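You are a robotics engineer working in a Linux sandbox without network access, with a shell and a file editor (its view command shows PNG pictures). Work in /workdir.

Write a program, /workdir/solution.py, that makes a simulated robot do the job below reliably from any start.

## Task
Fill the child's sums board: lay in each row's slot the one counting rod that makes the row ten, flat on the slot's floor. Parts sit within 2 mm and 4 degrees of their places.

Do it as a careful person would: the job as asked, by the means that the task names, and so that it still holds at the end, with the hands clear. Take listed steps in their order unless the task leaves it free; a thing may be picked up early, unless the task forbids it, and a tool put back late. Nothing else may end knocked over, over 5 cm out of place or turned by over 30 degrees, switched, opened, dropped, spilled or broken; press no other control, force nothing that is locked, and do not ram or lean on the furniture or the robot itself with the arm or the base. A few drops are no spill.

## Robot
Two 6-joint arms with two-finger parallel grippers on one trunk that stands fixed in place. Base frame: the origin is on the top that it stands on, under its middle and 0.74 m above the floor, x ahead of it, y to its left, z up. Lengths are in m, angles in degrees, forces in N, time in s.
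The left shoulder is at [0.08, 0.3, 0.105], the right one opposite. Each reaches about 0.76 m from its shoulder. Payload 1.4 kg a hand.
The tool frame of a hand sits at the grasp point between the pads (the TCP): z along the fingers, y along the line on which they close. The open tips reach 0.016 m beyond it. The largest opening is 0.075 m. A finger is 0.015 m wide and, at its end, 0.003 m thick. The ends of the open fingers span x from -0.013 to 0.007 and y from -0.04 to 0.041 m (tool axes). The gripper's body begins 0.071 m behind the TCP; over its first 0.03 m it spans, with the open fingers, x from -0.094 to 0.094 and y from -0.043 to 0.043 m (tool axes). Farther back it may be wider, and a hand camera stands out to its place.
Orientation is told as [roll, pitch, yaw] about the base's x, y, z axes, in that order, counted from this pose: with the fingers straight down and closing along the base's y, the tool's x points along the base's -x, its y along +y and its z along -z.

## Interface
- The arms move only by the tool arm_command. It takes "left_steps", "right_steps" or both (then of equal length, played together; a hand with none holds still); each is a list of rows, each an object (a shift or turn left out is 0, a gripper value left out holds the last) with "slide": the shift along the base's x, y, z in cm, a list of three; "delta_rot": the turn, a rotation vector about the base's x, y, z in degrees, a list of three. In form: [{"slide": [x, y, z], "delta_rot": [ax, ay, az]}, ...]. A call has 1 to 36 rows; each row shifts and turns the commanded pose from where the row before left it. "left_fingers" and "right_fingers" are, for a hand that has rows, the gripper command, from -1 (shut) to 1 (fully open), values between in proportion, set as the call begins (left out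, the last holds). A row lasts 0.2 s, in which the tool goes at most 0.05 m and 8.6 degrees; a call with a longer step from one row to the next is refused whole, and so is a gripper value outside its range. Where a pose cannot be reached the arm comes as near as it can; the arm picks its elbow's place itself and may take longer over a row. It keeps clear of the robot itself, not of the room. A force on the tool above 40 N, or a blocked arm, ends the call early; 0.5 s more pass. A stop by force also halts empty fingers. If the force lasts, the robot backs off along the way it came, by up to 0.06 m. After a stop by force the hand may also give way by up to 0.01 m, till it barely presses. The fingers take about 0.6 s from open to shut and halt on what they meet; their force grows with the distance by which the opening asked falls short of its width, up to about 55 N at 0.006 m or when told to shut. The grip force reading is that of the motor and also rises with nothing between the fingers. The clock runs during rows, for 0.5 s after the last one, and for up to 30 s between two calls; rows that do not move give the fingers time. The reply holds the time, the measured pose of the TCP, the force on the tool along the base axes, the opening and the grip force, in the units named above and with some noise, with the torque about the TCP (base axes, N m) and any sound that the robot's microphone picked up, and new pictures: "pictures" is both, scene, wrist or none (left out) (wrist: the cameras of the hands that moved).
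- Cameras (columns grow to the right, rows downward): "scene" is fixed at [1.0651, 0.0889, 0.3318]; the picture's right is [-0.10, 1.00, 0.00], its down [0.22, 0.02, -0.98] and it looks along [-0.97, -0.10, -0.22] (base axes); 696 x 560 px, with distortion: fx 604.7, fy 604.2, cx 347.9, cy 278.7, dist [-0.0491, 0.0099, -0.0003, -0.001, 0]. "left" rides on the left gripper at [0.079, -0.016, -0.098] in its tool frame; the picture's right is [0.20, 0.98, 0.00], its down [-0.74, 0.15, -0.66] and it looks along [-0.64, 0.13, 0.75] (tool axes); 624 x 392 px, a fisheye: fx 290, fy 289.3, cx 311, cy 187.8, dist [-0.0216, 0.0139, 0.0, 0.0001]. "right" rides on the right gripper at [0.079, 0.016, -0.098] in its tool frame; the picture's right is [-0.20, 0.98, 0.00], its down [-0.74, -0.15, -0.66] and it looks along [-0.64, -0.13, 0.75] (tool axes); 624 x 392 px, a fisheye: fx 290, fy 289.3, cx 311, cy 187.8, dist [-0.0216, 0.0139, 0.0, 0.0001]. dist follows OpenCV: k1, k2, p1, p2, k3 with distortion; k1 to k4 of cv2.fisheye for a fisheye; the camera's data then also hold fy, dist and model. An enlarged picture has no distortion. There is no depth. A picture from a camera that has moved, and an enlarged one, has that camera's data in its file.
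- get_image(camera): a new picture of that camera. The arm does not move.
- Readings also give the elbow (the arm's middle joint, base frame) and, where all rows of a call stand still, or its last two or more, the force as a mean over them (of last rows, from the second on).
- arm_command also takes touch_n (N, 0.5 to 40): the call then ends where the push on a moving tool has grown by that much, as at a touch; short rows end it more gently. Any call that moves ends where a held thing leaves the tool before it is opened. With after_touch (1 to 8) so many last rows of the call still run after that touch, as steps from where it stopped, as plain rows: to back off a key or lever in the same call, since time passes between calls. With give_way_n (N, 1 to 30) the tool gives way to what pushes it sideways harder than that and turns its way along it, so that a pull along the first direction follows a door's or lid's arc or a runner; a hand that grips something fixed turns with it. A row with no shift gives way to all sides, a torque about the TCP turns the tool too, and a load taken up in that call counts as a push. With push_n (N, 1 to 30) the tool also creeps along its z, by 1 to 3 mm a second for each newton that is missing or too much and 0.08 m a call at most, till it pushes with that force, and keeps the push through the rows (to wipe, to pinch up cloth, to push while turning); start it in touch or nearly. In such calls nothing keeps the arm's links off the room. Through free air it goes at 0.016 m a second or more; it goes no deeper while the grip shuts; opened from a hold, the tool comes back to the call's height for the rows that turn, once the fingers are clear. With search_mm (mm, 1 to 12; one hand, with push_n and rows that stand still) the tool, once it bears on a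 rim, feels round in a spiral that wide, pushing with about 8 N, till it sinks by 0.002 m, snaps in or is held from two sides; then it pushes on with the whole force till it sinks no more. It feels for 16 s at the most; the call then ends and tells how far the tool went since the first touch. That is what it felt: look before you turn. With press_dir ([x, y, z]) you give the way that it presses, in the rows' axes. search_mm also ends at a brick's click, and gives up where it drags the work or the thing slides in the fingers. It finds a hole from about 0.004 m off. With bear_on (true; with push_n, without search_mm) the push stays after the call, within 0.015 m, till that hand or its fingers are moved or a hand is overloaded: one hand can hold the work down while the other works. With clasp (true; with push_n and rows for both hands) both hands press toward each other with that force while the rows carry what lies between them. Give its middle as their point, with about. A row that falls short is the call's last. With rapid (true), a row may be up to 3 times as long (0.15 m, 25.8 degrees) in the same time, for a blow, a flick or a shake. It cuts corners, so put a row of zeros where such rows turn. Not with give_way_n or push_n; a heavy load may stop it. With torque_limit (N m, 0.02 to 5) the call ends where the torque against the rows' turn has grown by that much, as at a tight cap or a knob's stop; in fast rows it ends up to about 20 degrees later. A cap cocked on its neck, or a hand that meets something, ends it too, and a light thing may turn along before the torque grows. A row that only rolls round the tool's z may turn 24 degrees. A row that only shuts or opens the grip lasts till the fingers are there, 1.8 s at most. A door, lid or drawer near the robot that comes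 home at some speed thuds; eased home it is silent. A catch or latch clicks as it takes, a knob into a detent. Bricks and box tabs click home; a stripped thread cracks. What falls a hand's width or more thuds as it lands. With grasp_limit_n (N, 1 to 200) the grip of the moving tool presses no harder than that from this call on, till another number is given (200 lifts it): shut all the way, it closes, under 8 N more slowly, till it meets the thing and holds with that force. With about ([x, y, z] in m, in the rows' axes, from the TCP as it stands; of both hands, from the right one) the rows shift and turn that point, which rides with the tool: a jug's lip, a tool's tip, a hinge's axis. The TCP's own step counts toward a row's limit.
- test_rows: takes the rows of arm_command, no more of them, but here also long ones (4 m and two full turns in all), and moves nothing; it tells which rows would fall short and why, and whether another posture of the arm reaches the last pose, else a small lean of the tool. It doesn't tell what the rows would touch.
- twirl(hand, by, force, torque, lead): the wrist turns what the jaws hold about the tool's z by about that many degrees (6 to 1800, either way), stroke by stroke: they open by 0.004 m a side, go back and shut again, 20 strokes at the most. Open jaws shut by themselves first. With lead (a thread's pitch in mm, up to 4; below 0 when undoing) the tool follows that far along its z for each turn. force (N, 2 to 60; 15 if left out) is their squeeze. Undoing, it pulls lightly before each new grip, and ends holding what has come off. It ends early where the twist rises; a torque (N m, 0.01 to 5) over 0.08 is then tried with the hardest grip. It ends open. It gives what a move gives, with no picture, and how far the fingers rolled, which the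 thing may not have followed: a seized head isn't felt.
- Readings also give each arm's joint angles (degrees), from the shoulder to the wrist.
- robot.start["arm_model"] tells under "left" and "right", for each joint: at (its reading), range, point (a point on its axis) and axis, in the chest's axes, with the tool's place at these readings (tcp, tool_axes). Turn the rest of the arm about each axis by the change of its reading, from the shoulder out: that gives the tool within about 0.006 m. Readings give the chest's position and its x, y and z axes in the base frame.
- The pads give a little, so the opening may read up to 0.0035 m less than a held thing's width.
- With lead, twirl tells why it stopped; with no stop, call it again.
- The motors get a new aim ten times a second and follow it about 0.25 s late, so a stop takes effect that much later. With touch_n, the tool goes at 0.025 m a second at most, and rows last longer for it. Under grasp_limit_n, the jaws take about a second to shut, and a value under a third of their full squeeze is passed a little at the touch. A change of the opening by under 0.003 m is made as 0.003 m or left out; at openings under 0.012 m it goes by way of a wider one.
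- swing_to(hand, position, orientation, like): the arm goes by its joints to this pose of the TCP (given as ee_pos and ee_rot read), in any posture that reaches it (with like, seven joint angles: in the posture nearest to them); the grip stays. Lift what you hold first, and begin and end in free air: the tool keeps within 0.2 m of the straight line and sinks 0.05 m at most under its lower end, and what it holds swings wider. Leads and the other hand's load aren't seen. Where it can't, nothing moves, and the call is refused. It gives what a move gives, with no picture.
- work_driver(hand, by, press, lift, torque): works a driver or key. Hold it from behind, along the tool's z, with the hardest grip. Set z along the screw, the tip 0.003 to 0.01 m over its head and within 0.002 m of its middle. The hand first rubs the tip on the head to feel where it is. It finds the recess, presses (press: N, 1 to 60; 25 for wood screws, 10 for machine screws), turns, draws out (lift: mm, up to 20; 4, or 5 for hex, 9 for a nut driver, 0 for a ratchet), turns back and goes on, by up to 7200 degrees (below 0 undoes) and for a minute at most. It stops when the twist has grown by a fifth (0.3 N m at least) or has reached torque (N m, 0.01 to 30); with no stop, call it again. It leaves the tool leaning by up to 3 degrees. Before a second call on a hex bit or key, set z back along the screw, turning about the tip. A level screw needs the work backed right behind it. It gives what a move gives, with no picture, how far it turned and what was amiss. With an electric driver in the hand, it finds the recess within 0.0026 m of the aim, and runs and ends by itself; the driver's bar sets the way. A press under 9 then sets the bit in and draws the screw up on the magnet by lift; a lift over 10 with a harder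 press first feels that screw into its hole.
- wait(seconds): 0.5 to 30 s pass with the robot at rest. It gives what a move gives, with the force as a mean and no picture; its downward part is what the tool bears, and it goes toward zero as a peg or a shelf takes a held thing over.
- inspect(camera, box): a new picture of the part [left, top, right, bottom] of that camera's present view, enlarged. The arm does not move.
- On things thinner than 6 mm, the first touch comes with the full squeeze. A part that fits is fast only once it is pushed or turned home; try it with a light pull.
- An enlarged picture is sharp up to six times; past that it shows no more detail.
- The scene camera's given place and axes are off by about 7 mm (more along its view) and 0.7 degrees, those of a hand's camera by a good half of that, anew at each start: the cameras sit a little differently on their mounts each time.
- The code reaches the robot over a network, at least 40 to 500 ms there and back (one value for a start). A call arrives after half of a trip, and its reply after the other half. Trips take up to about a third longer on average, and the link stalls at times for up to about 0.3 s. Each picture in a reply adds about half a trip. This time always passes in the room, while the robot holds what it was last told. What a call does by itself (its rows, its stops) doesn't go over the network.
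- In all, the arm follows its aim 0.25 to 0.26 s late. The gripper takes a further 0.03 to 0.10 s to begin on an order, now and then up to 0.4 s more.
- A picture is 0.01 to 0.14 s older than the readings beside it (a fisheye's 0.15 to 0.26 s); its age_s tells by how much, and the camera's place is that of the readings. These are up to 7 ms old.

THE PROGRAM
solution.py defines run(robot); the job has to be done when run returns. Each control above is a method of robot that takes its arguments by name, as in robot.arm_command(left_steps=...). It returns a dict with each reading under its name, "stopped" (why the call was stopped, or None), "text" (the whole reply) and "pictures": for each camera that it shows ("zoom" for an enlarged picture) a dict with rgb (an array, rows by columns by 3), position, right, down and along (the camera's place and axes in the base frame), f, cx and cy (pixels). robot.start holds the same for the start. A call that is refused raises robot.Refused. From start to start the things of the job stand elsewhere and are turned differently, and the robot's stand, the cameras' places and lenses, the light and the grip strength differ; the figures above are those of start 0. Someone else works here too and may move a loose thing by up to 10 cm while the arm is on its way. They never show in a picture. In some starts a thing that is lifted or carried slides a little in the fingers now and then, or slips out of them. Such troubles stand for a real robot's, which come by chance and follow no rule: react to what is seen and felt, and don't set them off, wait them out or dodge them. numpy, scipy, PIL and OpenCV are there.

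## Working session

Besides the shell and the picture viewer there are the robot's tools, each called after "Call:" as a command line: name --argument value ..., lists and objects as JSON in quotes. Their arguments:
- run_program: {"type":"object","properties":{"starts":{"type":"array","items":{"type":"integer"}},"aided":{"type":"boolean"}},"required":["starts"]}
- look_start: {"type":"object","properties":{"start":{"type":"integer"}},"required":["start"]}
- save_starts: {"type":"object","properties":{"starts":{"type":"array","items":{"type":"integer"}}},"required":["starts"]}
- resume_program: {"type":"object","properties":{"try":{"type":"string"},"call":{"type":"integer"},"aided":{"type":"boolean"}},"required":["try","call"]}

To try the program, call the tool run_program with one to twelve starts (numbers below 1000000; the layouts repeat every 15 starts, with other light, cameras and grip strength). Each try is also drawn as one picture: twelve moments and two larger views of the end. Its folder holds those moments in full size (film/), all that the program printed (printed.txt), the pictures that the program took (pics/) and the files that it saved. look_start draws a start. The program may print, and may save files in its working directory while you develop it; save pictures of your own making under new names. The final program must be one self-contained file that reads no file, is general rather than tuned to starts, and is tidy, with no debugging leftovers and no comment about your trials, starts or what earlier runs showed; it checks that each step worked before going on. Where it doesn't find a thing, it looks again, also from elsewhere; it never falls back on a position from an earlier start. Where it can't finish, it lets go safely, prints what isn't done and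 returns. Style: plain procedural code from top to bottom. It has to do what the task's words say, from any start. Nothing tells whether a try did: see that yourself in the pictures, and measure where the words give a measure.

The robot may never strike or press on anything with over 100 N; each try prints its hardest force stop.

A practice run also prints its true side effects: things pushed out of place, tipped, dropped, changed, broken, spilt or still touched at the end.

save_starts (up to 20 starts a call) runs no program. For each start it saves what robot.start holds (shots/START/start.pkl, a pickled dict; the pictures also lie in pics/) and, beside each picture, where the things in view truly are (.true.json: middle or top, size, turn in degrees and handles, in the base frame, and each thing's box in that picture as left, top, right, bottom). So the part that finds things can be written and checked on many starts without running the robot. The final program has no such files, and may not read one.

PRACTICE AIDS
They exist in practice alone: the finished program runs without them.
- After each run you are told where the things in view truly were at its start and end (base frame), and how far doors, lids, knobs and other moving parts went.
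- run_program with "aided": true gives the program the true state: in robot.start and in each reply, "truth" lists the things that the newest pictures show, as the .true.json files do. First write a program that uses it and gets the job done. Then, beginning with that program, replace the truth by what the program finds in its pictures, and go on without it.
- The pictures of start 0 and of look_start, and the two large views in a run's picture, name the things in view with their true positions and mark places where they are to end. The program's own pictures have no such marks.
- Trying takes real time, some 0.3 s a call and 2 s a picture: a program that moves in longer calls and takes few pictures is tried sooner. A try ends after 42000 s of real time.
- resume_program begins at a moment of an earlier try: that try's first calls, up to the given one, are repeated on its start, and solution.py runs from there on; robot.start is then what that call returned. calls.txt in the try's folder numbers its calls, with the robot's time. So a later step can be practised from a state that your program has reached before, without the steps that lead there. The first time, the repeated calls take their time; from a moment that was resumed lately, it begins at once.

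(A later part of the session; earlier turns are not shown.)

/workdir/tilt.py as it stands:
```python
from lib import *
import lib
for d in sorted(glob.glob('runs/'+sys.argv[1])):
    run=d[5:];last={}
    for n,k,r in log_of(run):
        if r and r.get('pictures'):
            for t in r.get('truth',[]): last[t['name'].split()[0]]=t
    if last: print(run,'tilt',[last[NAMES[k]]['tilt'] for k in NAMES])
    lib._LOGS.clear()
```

Call:
run_program --starts '[42,43,44,45,46,47,48,49,50,51]' --aided true

```text
start 42: the program ran to its end; ended at 596 s after 167 calls; force stops 0; side effects: none; picture: runs/020_start42/film.png
truly, at the start (base frame, m): sums board middle [0.233, -0.006, 0.008], turned 83.0 degrees; red counting rod middle [0.298, -0.23, 0.009], turned 59.0 degrees; orange counting rod middle [0.337, 0.163, 0.009], turned 70.0 degrees; yellow counting rod middle [0.122, 0.187, 0.009], turned 48.0 degrees; green counting rod middle [0.386, -0.231, 0.009], turned 89.0 degrees; teal counting rod middle [-0.003, -0.139, 0.009], turned 120.0 degrees; blue counting rod middle [0.298, 0.235, 0.009], turned 95.0 degrees; purple counting rod middle [0.167, -0.239, 0.009], turned 81.0 degrees; pink counting rod middle [0.418, 0.21, 0.009], turned 84.0 degrees; brown counting rod middle [0.229, 0.222, 0.009], turned 71.0 degrees; white counting rod middle [0.214, -0.325, 0.009], turned 74.0 degrees
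truly, at the end (base frame, m): sums board middle [0.229, -0.001, 0.008], turned 82.0 degrees; red counting rod middle [0.105, 0.093, 0.018], turned 81.0 degrees; orange counting rod middle [0.135, 0.08, 0.018], turned 82.0 degrees; yellow counting rod middle [0.162, 0.066, 0.018], turned 81.0 degrees; green counting rod middle [0.191, 0.053, 0.018], turned 82.0 degrees; teal counting rod middle [0.219, 0.04, 0.018], turned 82.0 degrees; blue counting rod middle [0.248, 0.027, 0.018], turned 82.0 degrees; purple counting rod middle [0.276, 0.013, 0.018], turned 82.0 degrees; pink counting rod middle [0.305, 0.0, 0.018], turned 82.0 degrees; brown counting rod middle [0.333, -0.013, 0.018], turned 81.0 degrees; white counting rod middle [0.362, -0.027, 0.018], turned 82.0 degrees
All ten rods were seen lying in their slots.
3 events

start 43: the program ran to its end; ended at 511 s after 159 calls; force stops 0; side effects: none; picture: runs/020_start43/film.png
truly, at the start (base frame, m): sums board middle [0.302, 0.295, 0.008], turned 89.0 degrees; red counting rod middle [0.26, 0.108, 0.009], turned 78.0 degrees; orange counting rod middle [0.391, 0.485, 0.009], turned 57.0 degrees; yellow counting rod middle [0.093, 0.456, 0.009], turned 81.0 degrees; green counting rod middle [0.362, 0.052, 0.009], turned 58.0 degrees; teal counting rod middle [0.056, 0.123, 0.009], turned 106.0 degrees; blue counting rod middle [0.335, 0.561, 0.009], turned 82.0 degrees; purple counting rod middle [0.205, 0.06, 0.009], turned 76.0 degrees; pink counting rod middle [0.461, 0.547, 0.009], turned 76.0 degrees; brown counting rod middle [0.255, 0.557, 0.009], turned 88.0 degrees; white counting rod middle [0.294, 0.008, 0.009], turned 90.0 degrees; clamp leaflet middle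 [0.103, 0.509, -0.247], turned 82.0 degrees
truly, at the end (base frame, m): sums board middle [0.294, 0.294, 0.008], turned 89.0 degrees; red counting rod middle [0.16, 0.371, 0.018], turned 90.0 degrees; orange counting rod middle [0.189, 0.362, 0.018], turned 90.0 degrees; yellow counting rod middle [0.219, 0.352, 0.018], turned 89.0 degrees; green counting rod middle [0.249, 0.343, 0.018], turned 89.0 degrees; teal counting rod middle [0.279, 0.334, 0.018], turned 89.0 degrees; blue counting rod middle [0.309, 0.325, 0.018], turned 89.0 degrees; purple counting rod middle [0.338, 0.315, 0.018], turned 89.0 degrees; pink counting rod middle [0.368, 0.306, 0.018], turned 89.0 degrees; brown counting rod middle [0.399, 0.296, 0.018], turned 90.0 degrees; white counting rod middle [0.429, 0.287, 0.018], turned 89.0 degrees
All ten rods were seen lying in their slots.
2 events

start 44: the program ran to its end; ended at 545 s after 179 calls; force stops 0; side effects: none; picture: runs/020_start44/film.png
truly, at the start (base frame, m): sums board middle [0.247, -0.073, 0.008], turned 82.0 degrees; red counting rod middle [0.259, -0.233, 0.009], turned 96.0 degrees; orange counting rod middle [0.357, 0.145, 0.009], turned 102.0 degrees; yellow counting rod middle [0.175, 0.164, 0.009], turned 62.0 degrees; green counting rod middle [0.324, -0.313, 0.009], turned 95.0 degrees; teal counting rod middle [-0.005, -0.124, 0.009], turned 49.0 degrees; blue counting rod middle [0.295, 0.16, 0.009], turned 93.0 degrees; purple counting rod middle [0.129, -0.328, 0.009], turned 78.0 degrees; pink counting rod middle [0.434, 0.16, 0.009], turned 83.0 degrees; brown counting rod middle [0.233, 0.165, 0.009], turned 73.0 degrees; white counting rod middle [0.227, -0.378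, 0.009], turned 94.0 degrees
truly, at the end (base frame, m): sums board middle [0.247, -0.073, 0.008], turned 83.0 degrees; red counting rod middle [0.123, 0.019, 0.018], turned 83.0 degrees; orange counting rod middle [0.152, 0.006, 0.018], turned 82.0 degrees; yellow counting rod middle [0.18, -0.007, 0.018], turned 82.0 degrees; green counting rod middle [0.209, -0.02, 0.018], turned 83.0 degrees; teal counting rod middle [0.238, -0.032, 0.018], turned 83.0 degrees; blue counting rod middle [0.266, -0.045, 0.018], turned 82.0 degrees; purple counting rod middle [0.294, -0.058, 0.018], turned 82.0 degrees; pink counting rod middle [0.324, -0.071, 0.018], turned 82.0 degrees; brown counting rod middle [0.352, -0.083, 0.018], turned 83.0 degrees; white counting rod middle [0.38, -0.097, 0.018], turned 83.0 degrees
All ten rods were seen lying in their slots.
4 events

start 45: the program ran to its end; ended at 888 s after 235 calls; force stops 0; side effects: none; picture: runs/020_start45/film.png
truly, at the start (base frame, m): sums board middle [0.262, 0.022, 0.008], turned 88.0 degrees; red counting rod middle [0.322, -0.133, 0.009], turned 102.0 degrees; orange counting rod middle [0.35, 0.211, 0.009], turned 86.0 degrees; yellow counting rod middle [0.048, 0.139, 0.009], turned 58.0 degrees; green counting rod middle [0.387, -0.234, 0.009], turned 115.0 degrees; teal counting rod middle [0.132, -0.178, 0.009], turned 102.0 degrees; blue counting rod middle [0.272, 0.218, 0.009], turned 85.0 degrees; purple counting rod middle [0.196, -0.192, 0.009], turned 84.0 degrees; pink counting rod middle [0.428, 0.248, 0.009], turned 97.0 degrees; brown counting rod middle [0.215, 0.304, 0.009], turned 98.0 degrees; white counting rod middle [0.311, -0.251, 0.009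], turned 97.0 degrees
truly, at the end (base frame, m): sums board middle [0.263, 0.021, 0.008], turned 88.0 degrees; red counting rod middle [0.13, 0.101, 0.018], turned 88.0 degrees; orange counting rod middle [0.16, 0.091, 0.018], turned 88.0 degrees; yellow counting rod middle [0.189, 0.081, 0.018], turned 88.0 degrees; green counting rod middle [0.219, 0.071, 0.018], turned 88.0 degrees; teal counting rod middle [0.249, 0.06, 0.018], turned 88.0 degrees; blue counting rod middle [0.279, 0.05, 0.018], turned 88.0 degrees; purple counting rod middle [0.308, 0.04, 0.018], turned 88.0 degrees; pink counting rod middle [0.338, 0.03, 0.018], turned 88.0 degrees; brown counting rod middle [0.368, 0.021, 0.018], turned 88.0 degrees; white counting rod middle [0.398, 0.01, 0.018], turned 88.0 degrees
All ten rods were seen lying in their slots.
22 events

start 46: the program ran to its end; ended at 504 s after 154 calls; force stops 0; side effects: none; picture: runs/020_start46/film.png
truly, at the start (base frame, m): sums board middle [0.31, 0.26, 0.008], turned 58.0 degrees; red counting rod middle [0.147, 0.122, 0.009], turned 40.0 degrees; orange counting rod middle [0.485, 0.428, 0.009], turned 35.0 degrees; yellow counting rod middle [0.332, 0.494, 0.009], turned 33.0 degrees; green counting rod middle [0.252, -0.031, 0.009], turned 52.0 degrees; teal counting rod middle [0.058, 0.104, 0.009], turned 16.0 degrees; blue counting rod middle [0.456, 0.467, 0.009], turned 45.0 degrees; purple counting rod middle [0.146, 0.031, 0.009], turned 62.0 degrees; pink counting rod middle [0.547, 0.368, 0.009], turned 60.0 degrees; brown counting rod middle [0.411, 0.5, 0.009], turned 62.0 degrees; white counting rod middle [0.192, -0.019, 0.009], turned 44.0 degrees;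 clamp leaflet middle [0.246, 0.522, -0.247], turned 54.0 degrees
truly, at the end (base frame, m): sums board middle [0.308, 0.26, 0.008], turned 58.0 degrees; red counting rod middle [0.233, 0.395, 0.018], turned 58.0 degrees; orange counting rod middle [0.254, 0.371, 0.018], turned 58.0 degrees; yellow counting rod middle [0.275, 0.348, 0.018], turned 58.0 degrees; green counting rod middle [0.295, 0.324, 0.018], turned 58.0 degrees; teal counting rod middle [0.316, 0.3, 0.018], turned 58.0 degrees; blue counting rod middle [0.336, 0.277, 0.018], turned 58.0 degrees; purple counting rod middle [0.357, 0.254, 0.018], turned 58.0 degrees; pink counting rod middle [0.377, 0.23, 0.018], turned 58.0 degrees; brown counting rod middle [0.398, 0.206, 0.018], turned 58.0 degrees; white counting rod middle [0.419, 0.183, 0.018], turned 58.0 degrees
All ten rods were seen lying in their slots.
1 events

start 47: the program ran to its end; ended at 503 s after 153 calls; force stops 0; side effects: none; picture: runs/020_start47/film.png
truly, at the start (base frame, m): sums board middle [0.329, 0.238, 0.008], turned 53.0 degrees; red counting rod middle [0.196, 0.098, 0.009], turned 42.0 degrees; orange counting rod middle [0.47, 0.353, 0.009], turned 50.0 degrees; yellow counting rod middle [0.25, 0.477, 0.009], turned 64.0 degrees; green counting rod middle [0.307, -0.048, 0.009], turned 62.0 degrees; teal counting rod middle [0.056, 0.11, 0.009], turned 18.0 degrees; blue counting rod middle [0.461, 0.415, 0.009], turned 58.0 degrees; purple counting rod middle [0.112, 0.058, 0.009], turned 48.0 degrees; pink counting rod middle [0.556, 0.359, 0.009], turned 83.0 degrees; brown counting rod middle [0.407, 0.485, 0.009], turned 50.0 degrees; white counting rod middle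 [0.227, -0.019, 0.009], turned 52.0 degrees; clamp leaflet middle [0.242, 0.505, -0.247], turned 55.0 degrees
truly, at the end (base frame, m): sums board middle [0.325, 0.238, 0.008], turned 54.0 degrees; red counting rod middle [0.261, 0.378, 0.018], turned 56.0 degrees; orange counting rod middle [0.279, 0.353, 0.018], turned 53.0 degrees; yellow counting rod middle [0.298, 0.328, 0.018], turned 54.0 degrees; green counting rod middle [0.317, 0.303, 0.018], turned 54.0 degrees; teal counting rod middle [0.336, 0.278, 0.018], turned 53.0 degrees; blue counting rod middle [0.355, 0.252, 0.018], turned 54.0 degrees; purple counting rod middle [0.374, 0.227, 0.018], turned 54.0 degrees; pink counting rod middle [0.393, 0.203, 0.018], turned 54.0 degrees; brown counting rod middle [0.411, 0.177, 0.018], turned 53.0 degrees; white counting rod middle [0.43, 0.153, 0.018], turned 53.0 degrees
All ten rods were seen lying in their slots.
1 events

start 48: the program ran to its end; ended at 538 s after 168 calls; force stops 0; side effects: none; picture: runs/020_start48/film.png
truly, at the start (base frame, m): sums board middle [0.312, 0.198, 0.008], turned 56.0 degrees; red counting rod middle [0.215, 0.04, 0.009], turned 77.0 degrees; orange counting rod middle [0.474, 0.337, 0.009], turned 60.0 degrees; yellow counting rod middle [0.347, 0.446, 0.009], turned 32.0 degrees; green counting rod middle [0.278, -0.049, 0.009], turned 53.0 degrees; teal counting rod middle [0.044, 0.156, 0.009], turned 13.0 degrees; blue counting rod middle [0.45, 0.381, 0.009], turned 46.0 degrees; purple counting rod middle [0.114, 0.063, 0.009], turned 44.0 degrees; pink counting rod middle [0.581, 0.277, 0.009], turned 72.0 degrees; brown counting rod middle [0.453, 0.455, 0.009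], turned 46.0 degrees; white counting rod middle [0.125, -0.044, 0.009], turned 30.0 degrees
truly, at the end (base frame, m): sums board middle [0.308, 0.199, 0.008], turned 56.0 degrees; red counting rod middle [0.238, 0.337, 0.018], turned -124.0 degrees; orange counting rod middle [0.258, 0.312, 0.018], turned 55.0 degrees; yellow counting rod middle [0.277, 0.288, 0.018], turned 56.0 degrees; green counting rod middle [0.297, 0.264, 0.018], turned 56.0 degrees; teal counting rod middle [0.318, 0.24, 0.018], turned 56.0 degrees; blue counting rod middle [0.337, 0.216, 0.018], turned 56.0 degrees; purple counting rod middle [0.357, 0.191, 0.018], turned 56.0 degrees; pink counting rod middle [0.377, 0.167, 0.018], turned 56.0 degrees; brown counting rod middle [0.397, 0.142, 0.018], turned 56.0 degrees; white counting rod middle [0.417, 0.118, 0.018], turned 56.0 degrees
All ten rods were seen lying in their slots.
5 events

start 49: the program ran to its end; ended at 511 s after 162 calls; force stops 0; side effects: none; picture: runs/020_start49/film.png
truly, at the start (base frame, m): sums board middle [0.322, 0.301, 0.008], turned 75.0 degrees; red counting rod middle [0.344, 0.141, 0.009], turned 81.0 degrees; orange counting rod middle [0.423, 0.535, 0.009], turned 69.0 degrees; yellow counting rod middle [0.186, 0.525, 0.009], turned 63.0 degrees; green counting rod middle [0.353, 0.039, 0.009], turned 69.0 degrees; teal counting rod middle [0.085, 0.114, 0.009], turned 80.0 degrees; blue counting rod middle [0.372, 0.506, 0.009], turned 69.0 degrees; purple counting rod middle [0.207, 0.086, 0.009], turned 71.0 degrees; pink counting rod middle [0.524, 0.485, 0.009], turned 77.0 degrees; brown counting rod middle [0.319, 0.579, 0.009], turned 66.0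 degrees; white counting rod middle [0.27, 0.003, 0.009], turned 63.0 degrees; clamp leaflet middle [0.153, 0.534, -0.247], turned 75.0 degrees
truly, at the end (base frame, m): sums board middle [0.314, 0.302, 0.008], turned 75.0 degrees; red counting rod middle [0.204, 0.409, 0.018], turned 74.0 degrees; orange counting rod middle [0.23, 0.393, 0.018], turned 75.0 degrees; yellow counting rod middle [0.257, 0.376, 0.018], turned 75.0 degrees; green counting rod middle [0.283, 0.36, 0.018], turned 75.0 degrees; teal counting rod middle [0.31, 0.344, 0.018], turned 75.0 degrees; blue counting rod middle [0.336, 0.326, 0.018], turned 75.0 degrees; purple counting rod middle [0.363, 0.311, 0.018], turned 75.0 degrees; pink counting rod middle [0.39, 0.293, 0.018], turned 75.0 degrees; brown counting rod middle [0.416, 0.276, 0.018], turned 75.0 degrees; white counting rod middle [0.443, 0.26, 0.018], turned 75.0 degrees
All ten rods were seen lying in their slots.
2 events

start 50: the program ran to its end; ended at 570 s after 161 calls; force stops 0; side effects: none; picture: runs/020_start50/film.png
truly, at the start (base frame, m): sums board middle [0.265, 0.077, 0.008], turned 89.0 degrees; red counting rod middle [0.156, -0.081, 0.009], turned 50.0 degrees; orange counting rod middle [0.371, 0.27, 0.009], turned 57.0 degrees; yellow counting rod middle [0.185, 0.334, 0.009], turned 90.0 degrees; green counting rod middle [0.407, -0.129, 0.009], turned 96.0 degrees; teal counting rod middle [0.093, -0.105, 0.009], turned 61.0 degrees; blue counting rod middle [0.303, 0.339, 0.009], turned 81.0 degrees; purple counting rod middle [0.206, -0.16, 0.009], turned 84.0 degrees; pink counting rod middle [0.423, 0.287, 0.009], turned 89.0 degrees; brown counting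 rod middle [0.25, 0.366, 0.009], turned 91.0 degrees; white counting rod middle [0.293, -0.221, 0.009], turned 83.0 degrees
truly, at the end (base frame, m): sums board middle [0.264, 0.082, 0.008], turned 88.0 degrees; red counting rod middle [0.132, 0.161, 0.018], turned 88.0 degrees; orange counting rod middle [0.162, 0.151, 0.018], turned 89.0 degrees; yellow counting rod middle [0.191, 0.142, 0.018], turned 88.0 degrees; green counting rod middle [0.221, 0.131, 0.018], turned 88.0 degrees; teal counting rod middle [0.251, 0.122, 0.018], turned 88.0 degrees; blue counting rod middle [0.281, 0.112, 0.018], turned 88.0 degrees; purple counting rod middle [0.311, 0.101, 0.018], turned 88.0 degrees; pink counting rod middle [0.34, 0.092, 0.018], turned 88.0 degrees; brown counting rod middle [0.37, 0.081, 0.018], turned 88.0 degrees; white counting rod middle [0.399, 0.071, 0.018], turned 88.0 degrees
All ten rods were seen lying in their slots.
0 events

start 51: the program ran to its end; ended at 541 s after 161 calls; force stops 0; side effects: none; picture: runs/020_start51/film.png
truly, at the start (base frame, m): sums board middle [0.239, 0.019, 0.008], turned 90.0 degrees; red counting rod middle [0.151, -0.135, 0.009], turned 79.0 degrees; orange counting rod middle [0.323, 0.231, 0.009], turned 102.0 degrees; yellow counting rod middle [0.028, 0.148, 0.009], turned 111.0 degrees; green counting rod middle [0.376, -0.221, 0.009], turned 52.0 degrees; teal counting rod middle [0.183, -0.206, 0.009], turned 82.0 degrees; blue counting rod middle [0.266, 0.242, 0.009], turned 82.0 degrees; purple counting rod middle [0.219, -0.26, 0.009], turned 84.0 degrees; pink counting rod middle [0.372, 0.233, 0.009], turned 77.0 degrees; brown counting rod middle [0.213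, 0.292, 0.009], turned 79.0 degrees; white counting rod middle [0.293, -0.259, 0.009], turned 85.0 degrees
truly, at the end (base frame, m): sums board middle [0.239, 0.019, 0.008], turned 90.0 degrees; red counting rod middle [0.104, 0.094, 0.018], turned 90.0 degrees; orange counting rod middle [0.134, 0.086, 0.018], turned 89.0 degrees; yellow counting rod middle [0.164, 0.077, 0.018], turned 90.0 degrees; green counting rod middle [0.194, 0.067, 0.018], turned 90.0 degrees; teal counting rod middle [0.224, 0.058, 0.018], turned 90.0 degrees; blue counting rod middle [0.254, 0.049, 0.018], turned 90.0 degrees; purple counting rod middle [0.284, 0.04, 0.018], turned 90.0 degrees; pink counting rod middle [0.314, 0.031, 0.018], turned 90.0 degrees; brown counting rod middle [0.344, 0.022, 0.018], turned -90.0 degrees; white counting rod middle [0.374, 0.012, 0.018], turned 90.0 degrees
All ten rods were seen lying in their slots.
3 events
```

```bash
cd /workdir; python ev.py '020*' | sed 's/find #\([0-9]*\) \[1, 2, 3, 4, 5, 6, 7, 8, 9, 10\]/find#\1/; s/board #8 6 \[[^]]*\]; //' | cut -c1-230; python tilt.py '020*' | grep -v "\[0, 0, 0, 0, 0, 0, 0, 0, 0, 0\]"
```

```text
===== 020_start42
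find#14 missing [] fingers [5, 5]; 
4#104 r c-0.3 p0 r0 x36 follow #105 4 moved take_rod 
3#120 l c10.2 p-24 r8 x12 slid #127 [0, 0.8, 0, -2.3, 0, 2.1]; g OK 
1#148 r c0.2 p-8 r0 x9 g g g g OK END #167 t 595.7 cpu 78;
===== 020_start43
find#11 missing [] fingers [5, 4]; 
9#29 l c0.4 p0 r0 x55 g NOT SEATED 9 #42 lay_rod; 
1#143 l c1.9 p16 r0 x9 g OK END #159 t 511.2 cpu 51.7;
===== 020_start44
find#9 missing [] fingers [4, 5]; 
8#42 l c0.3 p0 r0 x55 g g g OK ? ? ? ? ? ? ? ? ? 
7#67 r c39.9 p24 r-16 x114 SHIFT tip [0, 0] [-300, -100] 0; set_down 7 #77 True; 
1#161 r c-0 p0 r0 x9 g OK END #179 t 545 cpu 72;
===== 020_start45
find#13 missing [] fingers [5, 5]; 
8#46 l c0.2 p0 r0 x55 SLIP#51[241,-158,9 y10 t0] 
7#71 r c0.4 p0 r0 x55 g NOT SEATED 7 #84 lay_rod; 
7#92 l c5.6 p0 r0 x55 follow #93 7 moved take_rod 
7#94 l c10 p0 r-8 x55 follow #95 7 moved take_rod 
7#98 r c9.5 p0 r0 x55 follow #99 7 moved take_rod 
7#101 l c9.9 p0 r-8 x55 follow #102 7 moved take_rod 
4#147 r c0.1 p0 r0 x36 g g NOT SEATED 4 #160 lay_rod; 
4#170 l c5.4 p0 r0 x36 follow #171 4 moved take_rod 
1#217 r c0.8 p-8 r0 x9 g g g OK END #235 t 887.6 cpu 108.8;
===== 020_start46
find#10 missing [] fingers [5, 4]; 
9#26 l c0.1 p0 r0 x55 g g NOT SEATED 9 #40 lay_rod; 
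1#139 l c-0.1 p0 r0 x9 g OK END #154 t 504.3 cpu 50;
===== 020_start47
find#10 missing [] fingers [5, 4]; 
9#27 l c-0 p0 r0 x55 g g g NOT SEATED 9 #42 lay_rod; 
1#138 l c-0 p0 r0 x9 g OK END #153 t 503.3 cpu 50.2;
===== 020_start48
find#11 missing [] fingers [5, 4]; 
9#28 l c0.3 p0 r0 x55 g NOT SEATED 9 #41 lay_rod; 
6#73 l c-0.3 p0 r0 x54 g OK ? ? ? 
5#90 l c3.9 p8 r0 x45 #97 arm_command None ["t of reach, approached as far as the arm can: row 4 (row 4: the arm; line_up failed #98; #100 arm_command None ["t of reach, approached as far as the arm can: row 3 (row 3: the ar; line
1#151 l c9.7 p0 r0 x9 g OK END #168 t 538.3 cpu 53;
===== 020_start49
find#10 missing [] fingers [5, 4]; 
9#29 l c0.3 p0 r0 x55 g g g NOT SEATED 9 #44 lay_rod; 
1#145 l c-0.5 p0 r0 x9 g OK END #162 t 511.3 cpu 52.5;
===== 020_start50
find#15 missing [] fingers [5, 5]; 
1#145 r c3.1 p-8 r0 x9 g OK END #161 t 569.7 cpu 65.2;
===== 020_start51
find#10 missing [] fingers [5, 4]; 
9#28 l c0.2 p0 r0 x55 follow #29 9 moved take_rod ? 
1#145 r c3.3 p0 r0 x9 g OK END #161 t 541 cpu 74.2;
```

```bash
cd /workdir && ls && cat build.sh && wc -l src/*.py && cat src/a_head.py src/b_arm.py
```

```text
an2.py
boardobs.pkl
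build.sh
caps
cl.py
ev.py
fb.pkl
fitboard.py
geo.py
kin.py
l3.pkl
lag.pkl
lay.py
lib.py
mk_fb.py
mont.py
n4.pkl
n7.pkl
n9.pkl
pics
replay.py
runs
sheet.py
shots
show.py
solution.py
solution_clean_019.py
src
src_bak_013
src_bak_014
src_bak_017
src_v1
start0
sub.py
t_a.py
t_b.py
t_b2.py
t_b3.py
t_b4.py
t_b5.py
t_b6.py
t_back.py
t_bm.py
t_board.py
t_bs.py
t_c.py
t_cal.py
t_col.py
t_col2.py
t_d.py
t_depth.py
t_ekf.py
t_f4.py
t_f5.py
t_f6.py
t_fb.py
t_fb2.py
t_fing.py
t_fing2.py
t_fing3.py
t_fp.py
t_geom.py
t_h.py
t_h2.py
t_h3.py
t_h4.py
t_h5.py
t_h6.py
t_held.py
t_k.py
t_l1.py
t_l2.py
t_l3.py
t_l4.py
t_l5.py
t_l6.py
t_lag.py
t_lag2.py
t_lag3.py
t_lens.py
t_n1.py
t_n10.py
t_n11.py
t_n2.py
t_n3.py
t_n4.py
t_n5.py
t_n6.py
t_n7.py
t_n8.py
t_n9.py
t_p.py
t_p2.py
t_p3.py
t_plan.py
t_r2.py
t_r3.py
t_r4.py
t_r5.py
t_reach.py
t_res.py
t_rods.py
t_rods2.py
t_s1.py
t_s2.py
t_s3.py
t_s4.py
t_s5.py
t_s6.py
t_seat.py
t_top.py
t_tr.py
t_v.py
t_y.py
tilt.py
truth.py
tt.py
v
wp.py
x_collect.py
x_debug.py
x_drop.py
x_probe.py
#!/bin/bash
cd /workdir; cat src/*.py > solution.py
[ "$1" = final ] || cat x_debug.py >> solution.py
[ "$1" = drop ] && cat x_drop.py >> solution.py
python -c "import ast;ast.parse(open('solution.py').read())"
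  157 src/a_head.py
  234 src/b_arm.py
  215 src/c1_view.py
  206 src/c2_board.py
  316 src/c3_rods.py
  119 src/d1_room.py
  181 src/d2_plan.py
  116 src/e_find.py
  263 src/f_job.py
 1807 total
"""Fill the sums board: lay the counting rod of length 10 - n in the slot of row n."""
from itertools import product
from types import SimpleNamespace as Record

import cv2
import numpy as np
from scipy import ndimage
from scipy.optimize import least_squares
from scipy.spatial.transform import Rotation

# The job's things, in metres. The board's frame lies on the table under its middle, with x along
# the rows toward "=10". A rod's frame lies at its middle, with x along it.
UNIT = 0.018
ROW_PITCH = 0.030
BOARD_HALF = (0.124, 0.160)
BOARD_TOP = 0.016
SLOT_FLOOR = 0.009
SLOT_END = 0.084
SLOT_PLAY = 0.0004
FIRST_SQUARE = -0.0875
SQUARE_HALF = 0.0072
SQUARE_TOP = BOARD_TOP + 0.0006
NUMERAL_HALF = 0.004
WORK_HALF_WIDTH = 0.40
WORK_FRONT = -0.21
WORK_BACK = 0.34
NAMES = dict(enumerate("red orange yellow green teal blue purple pink brown white".split(), 1))
WHITE = 10
DARK_NUMERALS = (2, 3, 8, 10)
TINTS = {1: (0.75, -0.03), 2: (0.57, -0.68), 3: (0.17, -1.05), 4: (-0.6, -0.55), 5: (-0.78, 0.03),
         6: (-0.42, 0.52), 7: (0.32, 0.6), 8: (0.43, 0.16), 9: (0.32, -0.24), 10: (0.02, -0.02)}
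OTHER_TINTS = [(0.16, -0.29), (0.24, -0.36), (-0.12, 0.15)]

# The robot.
JOINTS = [0, 1, 3, 4, 5, 6]
DEAD_BAND = np.array([0.42, 0.9, 0.6, 0.8, 0.5, 0.55])
BACKLASH = np.array([0.22, 0.1, 0.1, 0.1, 0.1, 0.1])
STIFFNESS = np.radians([80, 80, 80, 10, 10, 10])
FULL_OPENING = 0.075
TIP_REACH = 0.016
PICK_OPENING = 0.032
TIGHT_OPENING = 0.026
MAX_REACH = 0.055
PITCHES = (0, -8, 8, -16, 16, -24, 24)
STEEP_PITCHES = (-40, 40, -58, 58, -66, 66, -74, 74)
ROLLS = (0, -8, 8, -16, 16, -24, 24)
MOST_LEAN = 35
HOVER = 0.045
PARK = np.array([0.0, -15, 55, 85, 90, 0])
LOOK = np.array([0.0, -10, 95, 85, 90, 0])
BASE_HALF = np.array([0.035, 0.1, 0.07])
HAND_BALLS = np.array([(x, side * y, z, radius) for side in (-1, 1) for x, y, z, radius in (
    (0, 0.018, 0.012, 0.007), (-0.02, 0.022, -0.03, 0.015), (0.09, 0.02, -0.09, 0.008), (0, 0.03, -0.06, 0.014),
    (-0.04, 0.03, -0.061, 0.015), (-0.079, 0.029, -0.062, 0.017), (-0.026, 0, -0.077, 0.043), (-0.044, 0, -0.135, 0.034))])
FINGER_PARTS = [[(x, y, z) for xs, thick, z in part for x in xs for y in (0, thick)] for part in (
    (((-0.0075, 0.006), 0.0025, 0.016), ((-0.026, 0.006), 0.0062, -0.009)),
    (((-0.026, 0.006), 0.0062, -0.009), ((-0.052, 0.006), 0.022, -0.044), ((-0.094, 0.006), 0.024, -0.062)))]
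FINGER_LINES = (((-0.0105, 0.0003, 0.012), (-0.0353, 0.0003, -0.022), (1, 0, 0)),
                ((0.006, 0.0028, 0.014), (0.006, 0.0052, 0.0), (0, -1, 0)),
                ((0.006, 0.0065, -0.010), (0.006, 0.0129, -0.026), (0, -1, 0)),
                ((0.005, 0.0003, 0.016), (-0.003, 0.0003, 0.016), (0, 0, -1)))
GRIPPER_BODY = [(x, y, z) for x in (-0.094, 0.002) for y in (-0.046, 0.046) for z in (-0.062, -0.1)]
READ_AS_ZERO = np.diag([-1.0, 1.0, -1.0])
FINGERS_DOWN = np.diag([1.0, -1.0, -1.0])
TRIES_IN_A_ROW = 6
NUMERAL_TRIES = 14
MOST_TRIES = 30

# The way into a slot, led by the rod's lowest corner. Each station has that corner's place from the
# slot's top corner (mm toward the end wall, toward the side wall, up), the shares of the full roll
# and pitch, the force along those same axes (N), and where it acts (1 at the end, 0 at the middle).
AIM = (-6, -6, 5)
AIM_TOLERANCE = np.array([3, 2, 0.8, 0.0022, 0.002, 0.004])
INSERTION = [((-6, -6, -6), 1, 1, (0, 0, 0), 1),     # dip the corner into the slot
             ((-6, -6, -3), 1, 1, (0, 0, -5), 1),
             ((1, -6, -3), 1, 1, (4.2, 0, -5), 1),   # slide to the end wall
             ((1, -6, -3), 1, 0, (3, 0, -6), 0),     # lower the other end
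             ((0, 1, -5), 1, 0, (1, 3.7, -5), 0),    # slide to the side wall
             ((0, 0, -7), 0, 0, (0, 2, -8), 0),      # roll flat onto the floor
             ((0, 0, -12), 0, 0, (0, 0, 0), 0)]      # ease off


# ---------------------------------------------------------------- poses

def pose(turn=(0, 0, 0), shift=(0, 0, 0)):
    """A 4 x 4 pose from a rotation (matrix, or vector in degrees) and a shift."""
    m = np.eye(4)
    turn = np.asarray(turn, float)
    m[:3, :3] = turn if turn.ndim == 2 else cv2.Rodrigues(np.radians(turn))[0]
    m[:3, 3] = shift
    return m


def inverse(m):
    return pose(m[:3, :3].T, -m[:3, :3].T @ m[:3, 3])


def apply(m, points):
    return np.asarray(points, float) @ m[:3, :3].T + m[:3, 3]


def turn_of(m):
    """The rotation vector of a pose, in degrees."""
    return Rotation.from_matrix(m[:3, :3]).as_rotvec(degrees=True)


def heading(vector):
    return np.degrees(np.arctan2(vector[1], vector[0]))


def wrap(angle, period=360.0):
    return (angle + period / 2) % period - period / 2


def flat_pose(x, y, yaw, z=0.0):
    return pose((0, 0, yaw), (x, y, z))


def blend(a, b, share):
    """The pose that lies this share of the way from a to b."""
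    turn = pose(turn_of(b @ inverse(a)) * share)[:3, :3]
    return pose(turn @ a[:3, :3], a[:3, 3] + share * (b[:3, 3] - a[:3, 3]))


def turned_about(turn, point):
    return pose(turn, point) @ pose(shift=-np.asarray(point, float))


def six_numbers(m):
    return np.r_[turn_of(m), m[:3, 3]]


def raised(m, height):
    return pose(shift=(0, 0, height)) @ m


def angle_between(a, b):
    return np.degrees(np.arccos(np.clip((np.trace(a[:3, :3].T @ b[:3, :3]) - 1) / 2, -1, 1)))


def far_apart(a, b, angle=10):
    """Whether two poses differ by more than small errors of sight explain."""
    return np.linalg.norm((a - b)[:3, 3]) > 0.012 or angle_between(a, b) > angle


def box_distance(box, half, points):
    """Distance of points from a box with this pose and these half sizes; below zero inside it."""
    beyond = np.abs(apply(inverse(box), points)) - half
    return np.linalg.norm(np.maximum(beyond, 0), axis=-1) + np.minimum(beyond.max(-1), 0)


def segment_distance(start, end, points):
    way = np.subtract(end, start)
    shares = np.clip((points - start) @ way / (way @ way), 0, 1)
    return np.linalg.norm(points - start - shares[:, None] * way, axis=1)


# ---------------------------------------------------------------- the arms' geometry

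def make_arm(robot, name, errors):
    """An arm's geometry and state. Its errors are six joint offsets, the sag of three joints, the
    tilt and shift of its stand, and the turn of its camera about the fingertips."""
    model = robot.start["arm_model"][name]
    chest = np.array(robot.start["chest position"])
    axes = np.array(model["axis"], float)[JOINTS]
    tool_axes = Rotation.from_matrix(np.array(model["tool_axes"]).T).as_matrix()
    arm = Record(robot=robot, name=name,
                 at=np.array(model["at"])[JOINTS], limits=np.array(model["range"])[JOINTS],
                 points=np.array(model["point"])[JOINTS] + chest,
                 axes=axes / np.linalg.norm(axes, axis=1)[:, None],
                 tool=pose(tool_axes, np.array(model["tcp"]) + chest),
                 errors=errors, lag=np.outer((-1, 1), DEAD_BAND + BACKLASH), push=np.zeros(6),
                 q=np.array(robot.start[name + "_joint angles"])[JOINTS], finger_fits=[])
    arm.base, arm.parked_joints = arm.points[0, :2], chain(arm, PARK)[2]
    arm.mount = inverse(read_pose(arm, robot.start)) @ camera_pose(robot.start["pictures"][name])
    take_readings(arm, robot.start)
    arm.command = read_pose(arm, robot.start)
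    arm.goal = arm.q.copy()
    return arm


def chain(arm, q):
    """The tool's pose, and each joint's axis and place, at the joint angles q."""
    m = np.eye(4)
    axes, points = np.zeros((6, 3)), np.zeros((6, 3))
    for j in range(6):
        axes[j], points[j] = m[:3, :3] @ arm.axes[j], apply(m, arm.points[j])
        step = pose(arm.axes[j] * (q[j] - arm.at[j]))
        step[:3, 3] = arm.points[j] - step[:3, :3] @ arm.points[j]
        m = m @ step
    return m @ arm.tool, axes, points


def jacobian(tool, axes, points):
    """Metres and radians of the tool for each radian of the joints."""
    return np.vstack([np.cross(axes, tool[:3, 3] - points).T, axes.T])


def bend(arm, q):
    """By how much the true joint angles exceed the read ones: fixed offsets and sag."""
    tool, axes, points = chain(arm, q)
    hand = apply(tool, (-0.04, 0, -0.14))
    return arm.errors[:6] - np.r_[0, arm.errors[6:9], 0, 0] * np.cross(axes, hand - points)[:, 2]


def stand_pose(arm):
    return pose((*arm.errors[9:11], 0), arm.errors[11:14])


def true_tool(arm, q):
    return stand_pose(arm) @ chain(arm, q + bend(arm, q))[0]


def true_mount(arm):
    return turned_about(arm.errors[14:17], (0, 0, TIP_REACH)) @ arm.mount


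def solve(arm, target, q=None):
    """Joint readings that truly put the tool at the target, or None where there are none."""
    if q is None:
        q = arm.at + np.array([0, -5, 20, -15, 0, 0])
        wrist = apply(target, (-0.044, 0, -0.15))
        swing = wrap(heading(wrist[:2] - arm.base) - heading(arm.points[3, :2] - arm.base))
        q[0] += swing * arm.axes[0, 2]
        q[5] += wrap(heading(target[:3, 0]) - heading(arm.tool[:3, 0]) - swing) * arm.axes[5, 2]
    q, target = q + bend(arm, q), inverse(stand_pose(arm)) @ target
    for _ in range(40):
        tool, axes, points = chain(arm, q)
        miss = np.r_[target[:3, 3] - tool[:3, 3], np.radians(turn_of(target @ inverse(tool)))]
        if np.abs(miss).max() < 1e-5:
            return q - bend(arm, q - bend(arm, q))
        step = np.degrees(np.linalg.lstsq(jacobian(tool, axes, points), miss, rcond=1e-4)[0])
        q = q + step * min(1.0, 20 / np.abs(step).max())
    return None


def joint_margin(arm, q):
    return min((q - arm.limits[:, 0]).min(), (arm.limits[:, 1] - q).min())


# ---------------------------------------------------------------- moving

def read_pose(arm, reply):
    turn = Rotation.from_euler("xyz", reply[arm.name + "_ee_rot"], degrees=True).as_matrix()
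    return pose(turn @ READ_AS_ZERO, reply[arm.name + "_ee_pos"])


def take_readings(arm, reply):
    """Note the opening and the joint angles behind their backlash, sharpened by the finer reading
    of the tool's place."""
    q = np.array(reply[arm.name + "_joint angles"])[JOINTS]
    tool, axes, points = chain(arm, q)
    lever = np.radians(jacobian(tool, axes, points)[:3])
    miss = np.array(reply[arm.name + "_ee_pos"]) - tool[:3, 3]
    q = q + lever.T @ np.linalg.solve(lever @ lever.T + 1e-5 * np.eye(3), miss)
    arm.q = np.clip(arm.q, q - BACKLASH, q + BACKLASH)
    arm.opening = reply[arm.name + "_opening"]


def rows_along(arm, poses):
    rows, last = [], arm.command
    for m in poses:
        rows.append({"slide": (100 * (m[:3, 3] - last[:3, 3])).tolist(),
                     "delta_rot": turn_of(m @ inverse(last)).tolist()})
        last = m
    return rows


def in_short_steps(start, poses):
    """The poses, with others between those that lie farther apart than a row may go."""
    steps = []
    for a, b in zip([start] + poses, poses):
        count = 1 + int(max(np.linalg.norm((b - a)[:3, 3]) / 0.048, angle_between(a, b) / 8.3))
        steps += [blend(a, b, (i + 1) / count) for i in range(count)]
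    return steps


def falls_short(reply):
    return "short" in reply["text"]


def settle(arm, reply):
    """After a stop the commanded pose is unknown: set it to where the arm has got to."""
    name = arm.name
    arm.command = read_pose(arm, reply)
    try:
        take_readings(arm, arm.robot.swing_to(
            hand=name, position=list(reply[name + "_ee_pos"]), orientation=list(reply[name + "_ee_rot"]),
            like=list(reply[name + "_joint angles"])))
    except arm.robot.Refused:
        pass
    arm.goal, arm.push = arm.q.copy(), np.zeros(6)
    reply["pictures"] = {}


def play(arm, path, opening=None, picture=False):
    """Run through a list of joint angles, one a row, leading each joint by its friction's lag.

    Returns the reply; its "stopped" tells if the arm did not get through.
    """
    poses, last = [], arm.goal
    for q in path + path[-1:] * picture:
        arm.push = np.clip(arm.push + (q - last) / 0.12, -1, 1)
        lead = arm.lag.mean(0) + arm.push * (arm.lag[1] - arm.lag[0]) / 2
        poses.append(chain(arm, np.clip(q + lead, arm.limits[:, 0] + 1.5, arm.limits[:, 1] - 1.5))[0])
        last = q
    poses = in_short_steps(arm.command, poses)
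    for first in range(0, len(poses), 36):
        part = poses[first:first + 36]
        call = {arm.name + "_steps": rows_along(arm, part)}
        if opening is not None:
            call[arm.name + "_fingers"] = 2 * opening / FULL_OPENING - 1
        if picture and first + 36 >= len(poses):
            call["pictures"] = "wrist"
        reply = arm.robot.arm_command(**call)
        take_readings(arm, reply)
        arm.command, arm.goal = part[-1], last
        if reply["stopped"] or falls_short(reply):
            reply["stopped"] = reply["stopped"] or "fell short"
            settle(arm, reply)
            break
    return reply


def eased(count):
    """Shares of the way for a move of so many rows that starts and ends gently."""
    return 0.5 - 0.5 * np.cos(np.pi * np.arange(1, count + 1) / count)


def rows_needed(a, b, speed):
    """How many rows an eased move between two poses takes, at so many metres a row."""
    return 1.6 * max(np.linalg.norm((b - a)[:3, 3]) / speed, angle_between(a, b) / min(6.0, 400 * speed))


def swing_path(arm, start, end):
    """Joint angles from start to end, evenly in each joint."""
    stations = [chain(arm, start + s * (end - start))[0] for s in np.linspace(0, 1, 9)]
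    count = 8 * max(rows_needed(a, b, 0.035) for a, b in zip(stations, stations[1:]))
    return [start + s * (end - start) for s in eased(max(3, int(np.ceil(count))))]


def line_path(arm, start, target, speed, least=3):
    """Joint angles that take the tool straight from the joint angles start to a true pose."""
    origin, path = true_tool(arm, start), [start]
    for share in eased(int(np.ceil(max(least, rows_needed(origin, target, speed))))):
        q = solve(arm, blend(origin, target, share), path[-1])
        if q is None:
            break
        path.append(q)
    return path[1:] or path


def swing(arm, stations, opening=None, picture=False):
    """Go through free air by way of these joint angles."""
    arm.goal = arm.q.copy()
    path = [q for start, end in zip([arm.q] + stations, stations) for q in swing_path(arm, start, end)]
    return play(arm, path, opening, picture)


def glide(arm, target, speed=0.008, opening=None, picture=False):
    """Go straight through free air to a true pose, and learn the joints' lag from what is left."""
    start = arm.goal = arm.q.copy()
    reply = play(arm, line_path(arm, start, target, speed), opening, picture)
    for j in np.flatnonzero(np.abs(arm.goal - start) > 0.7):
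        side = int(arm.goal[j] > start[j])
        arm.lag[side, j] += 0.4 * np.clip(arm.goal[j] - arm.q[j], -0.4, 0.4)
    return reply


def winding(arm, q, force, point):
    """How far the soft joints must be led past q for a point of the tool to exert a force."""
    tool, axes, points = chain(arm, q)
    return np.cross(axes, apply(tool, point) - points) @ force / STIFFNESS


def bear(arm, stations):
    """Go through stations in touch with the work: each a true pose, a force and its point."""
    arm.goal = arm.q.copy()
    start, before, path = arm.q, np.zeros(6), []
    for target, force, point in stations:
        after = winding(arm, start, force, point)
        way = line_path(arm, start, target, 0.004, max(3, np.abs(after - before).max()))
        path += [q + before + share * (after - before) for q, share in zip(way, eased(len(way)))]
        start, before = way[-1], after
    return play(arm, path)


def set_fingers(arm, opening):
    return play(arm, [arm.goal] * 3, opening)
```

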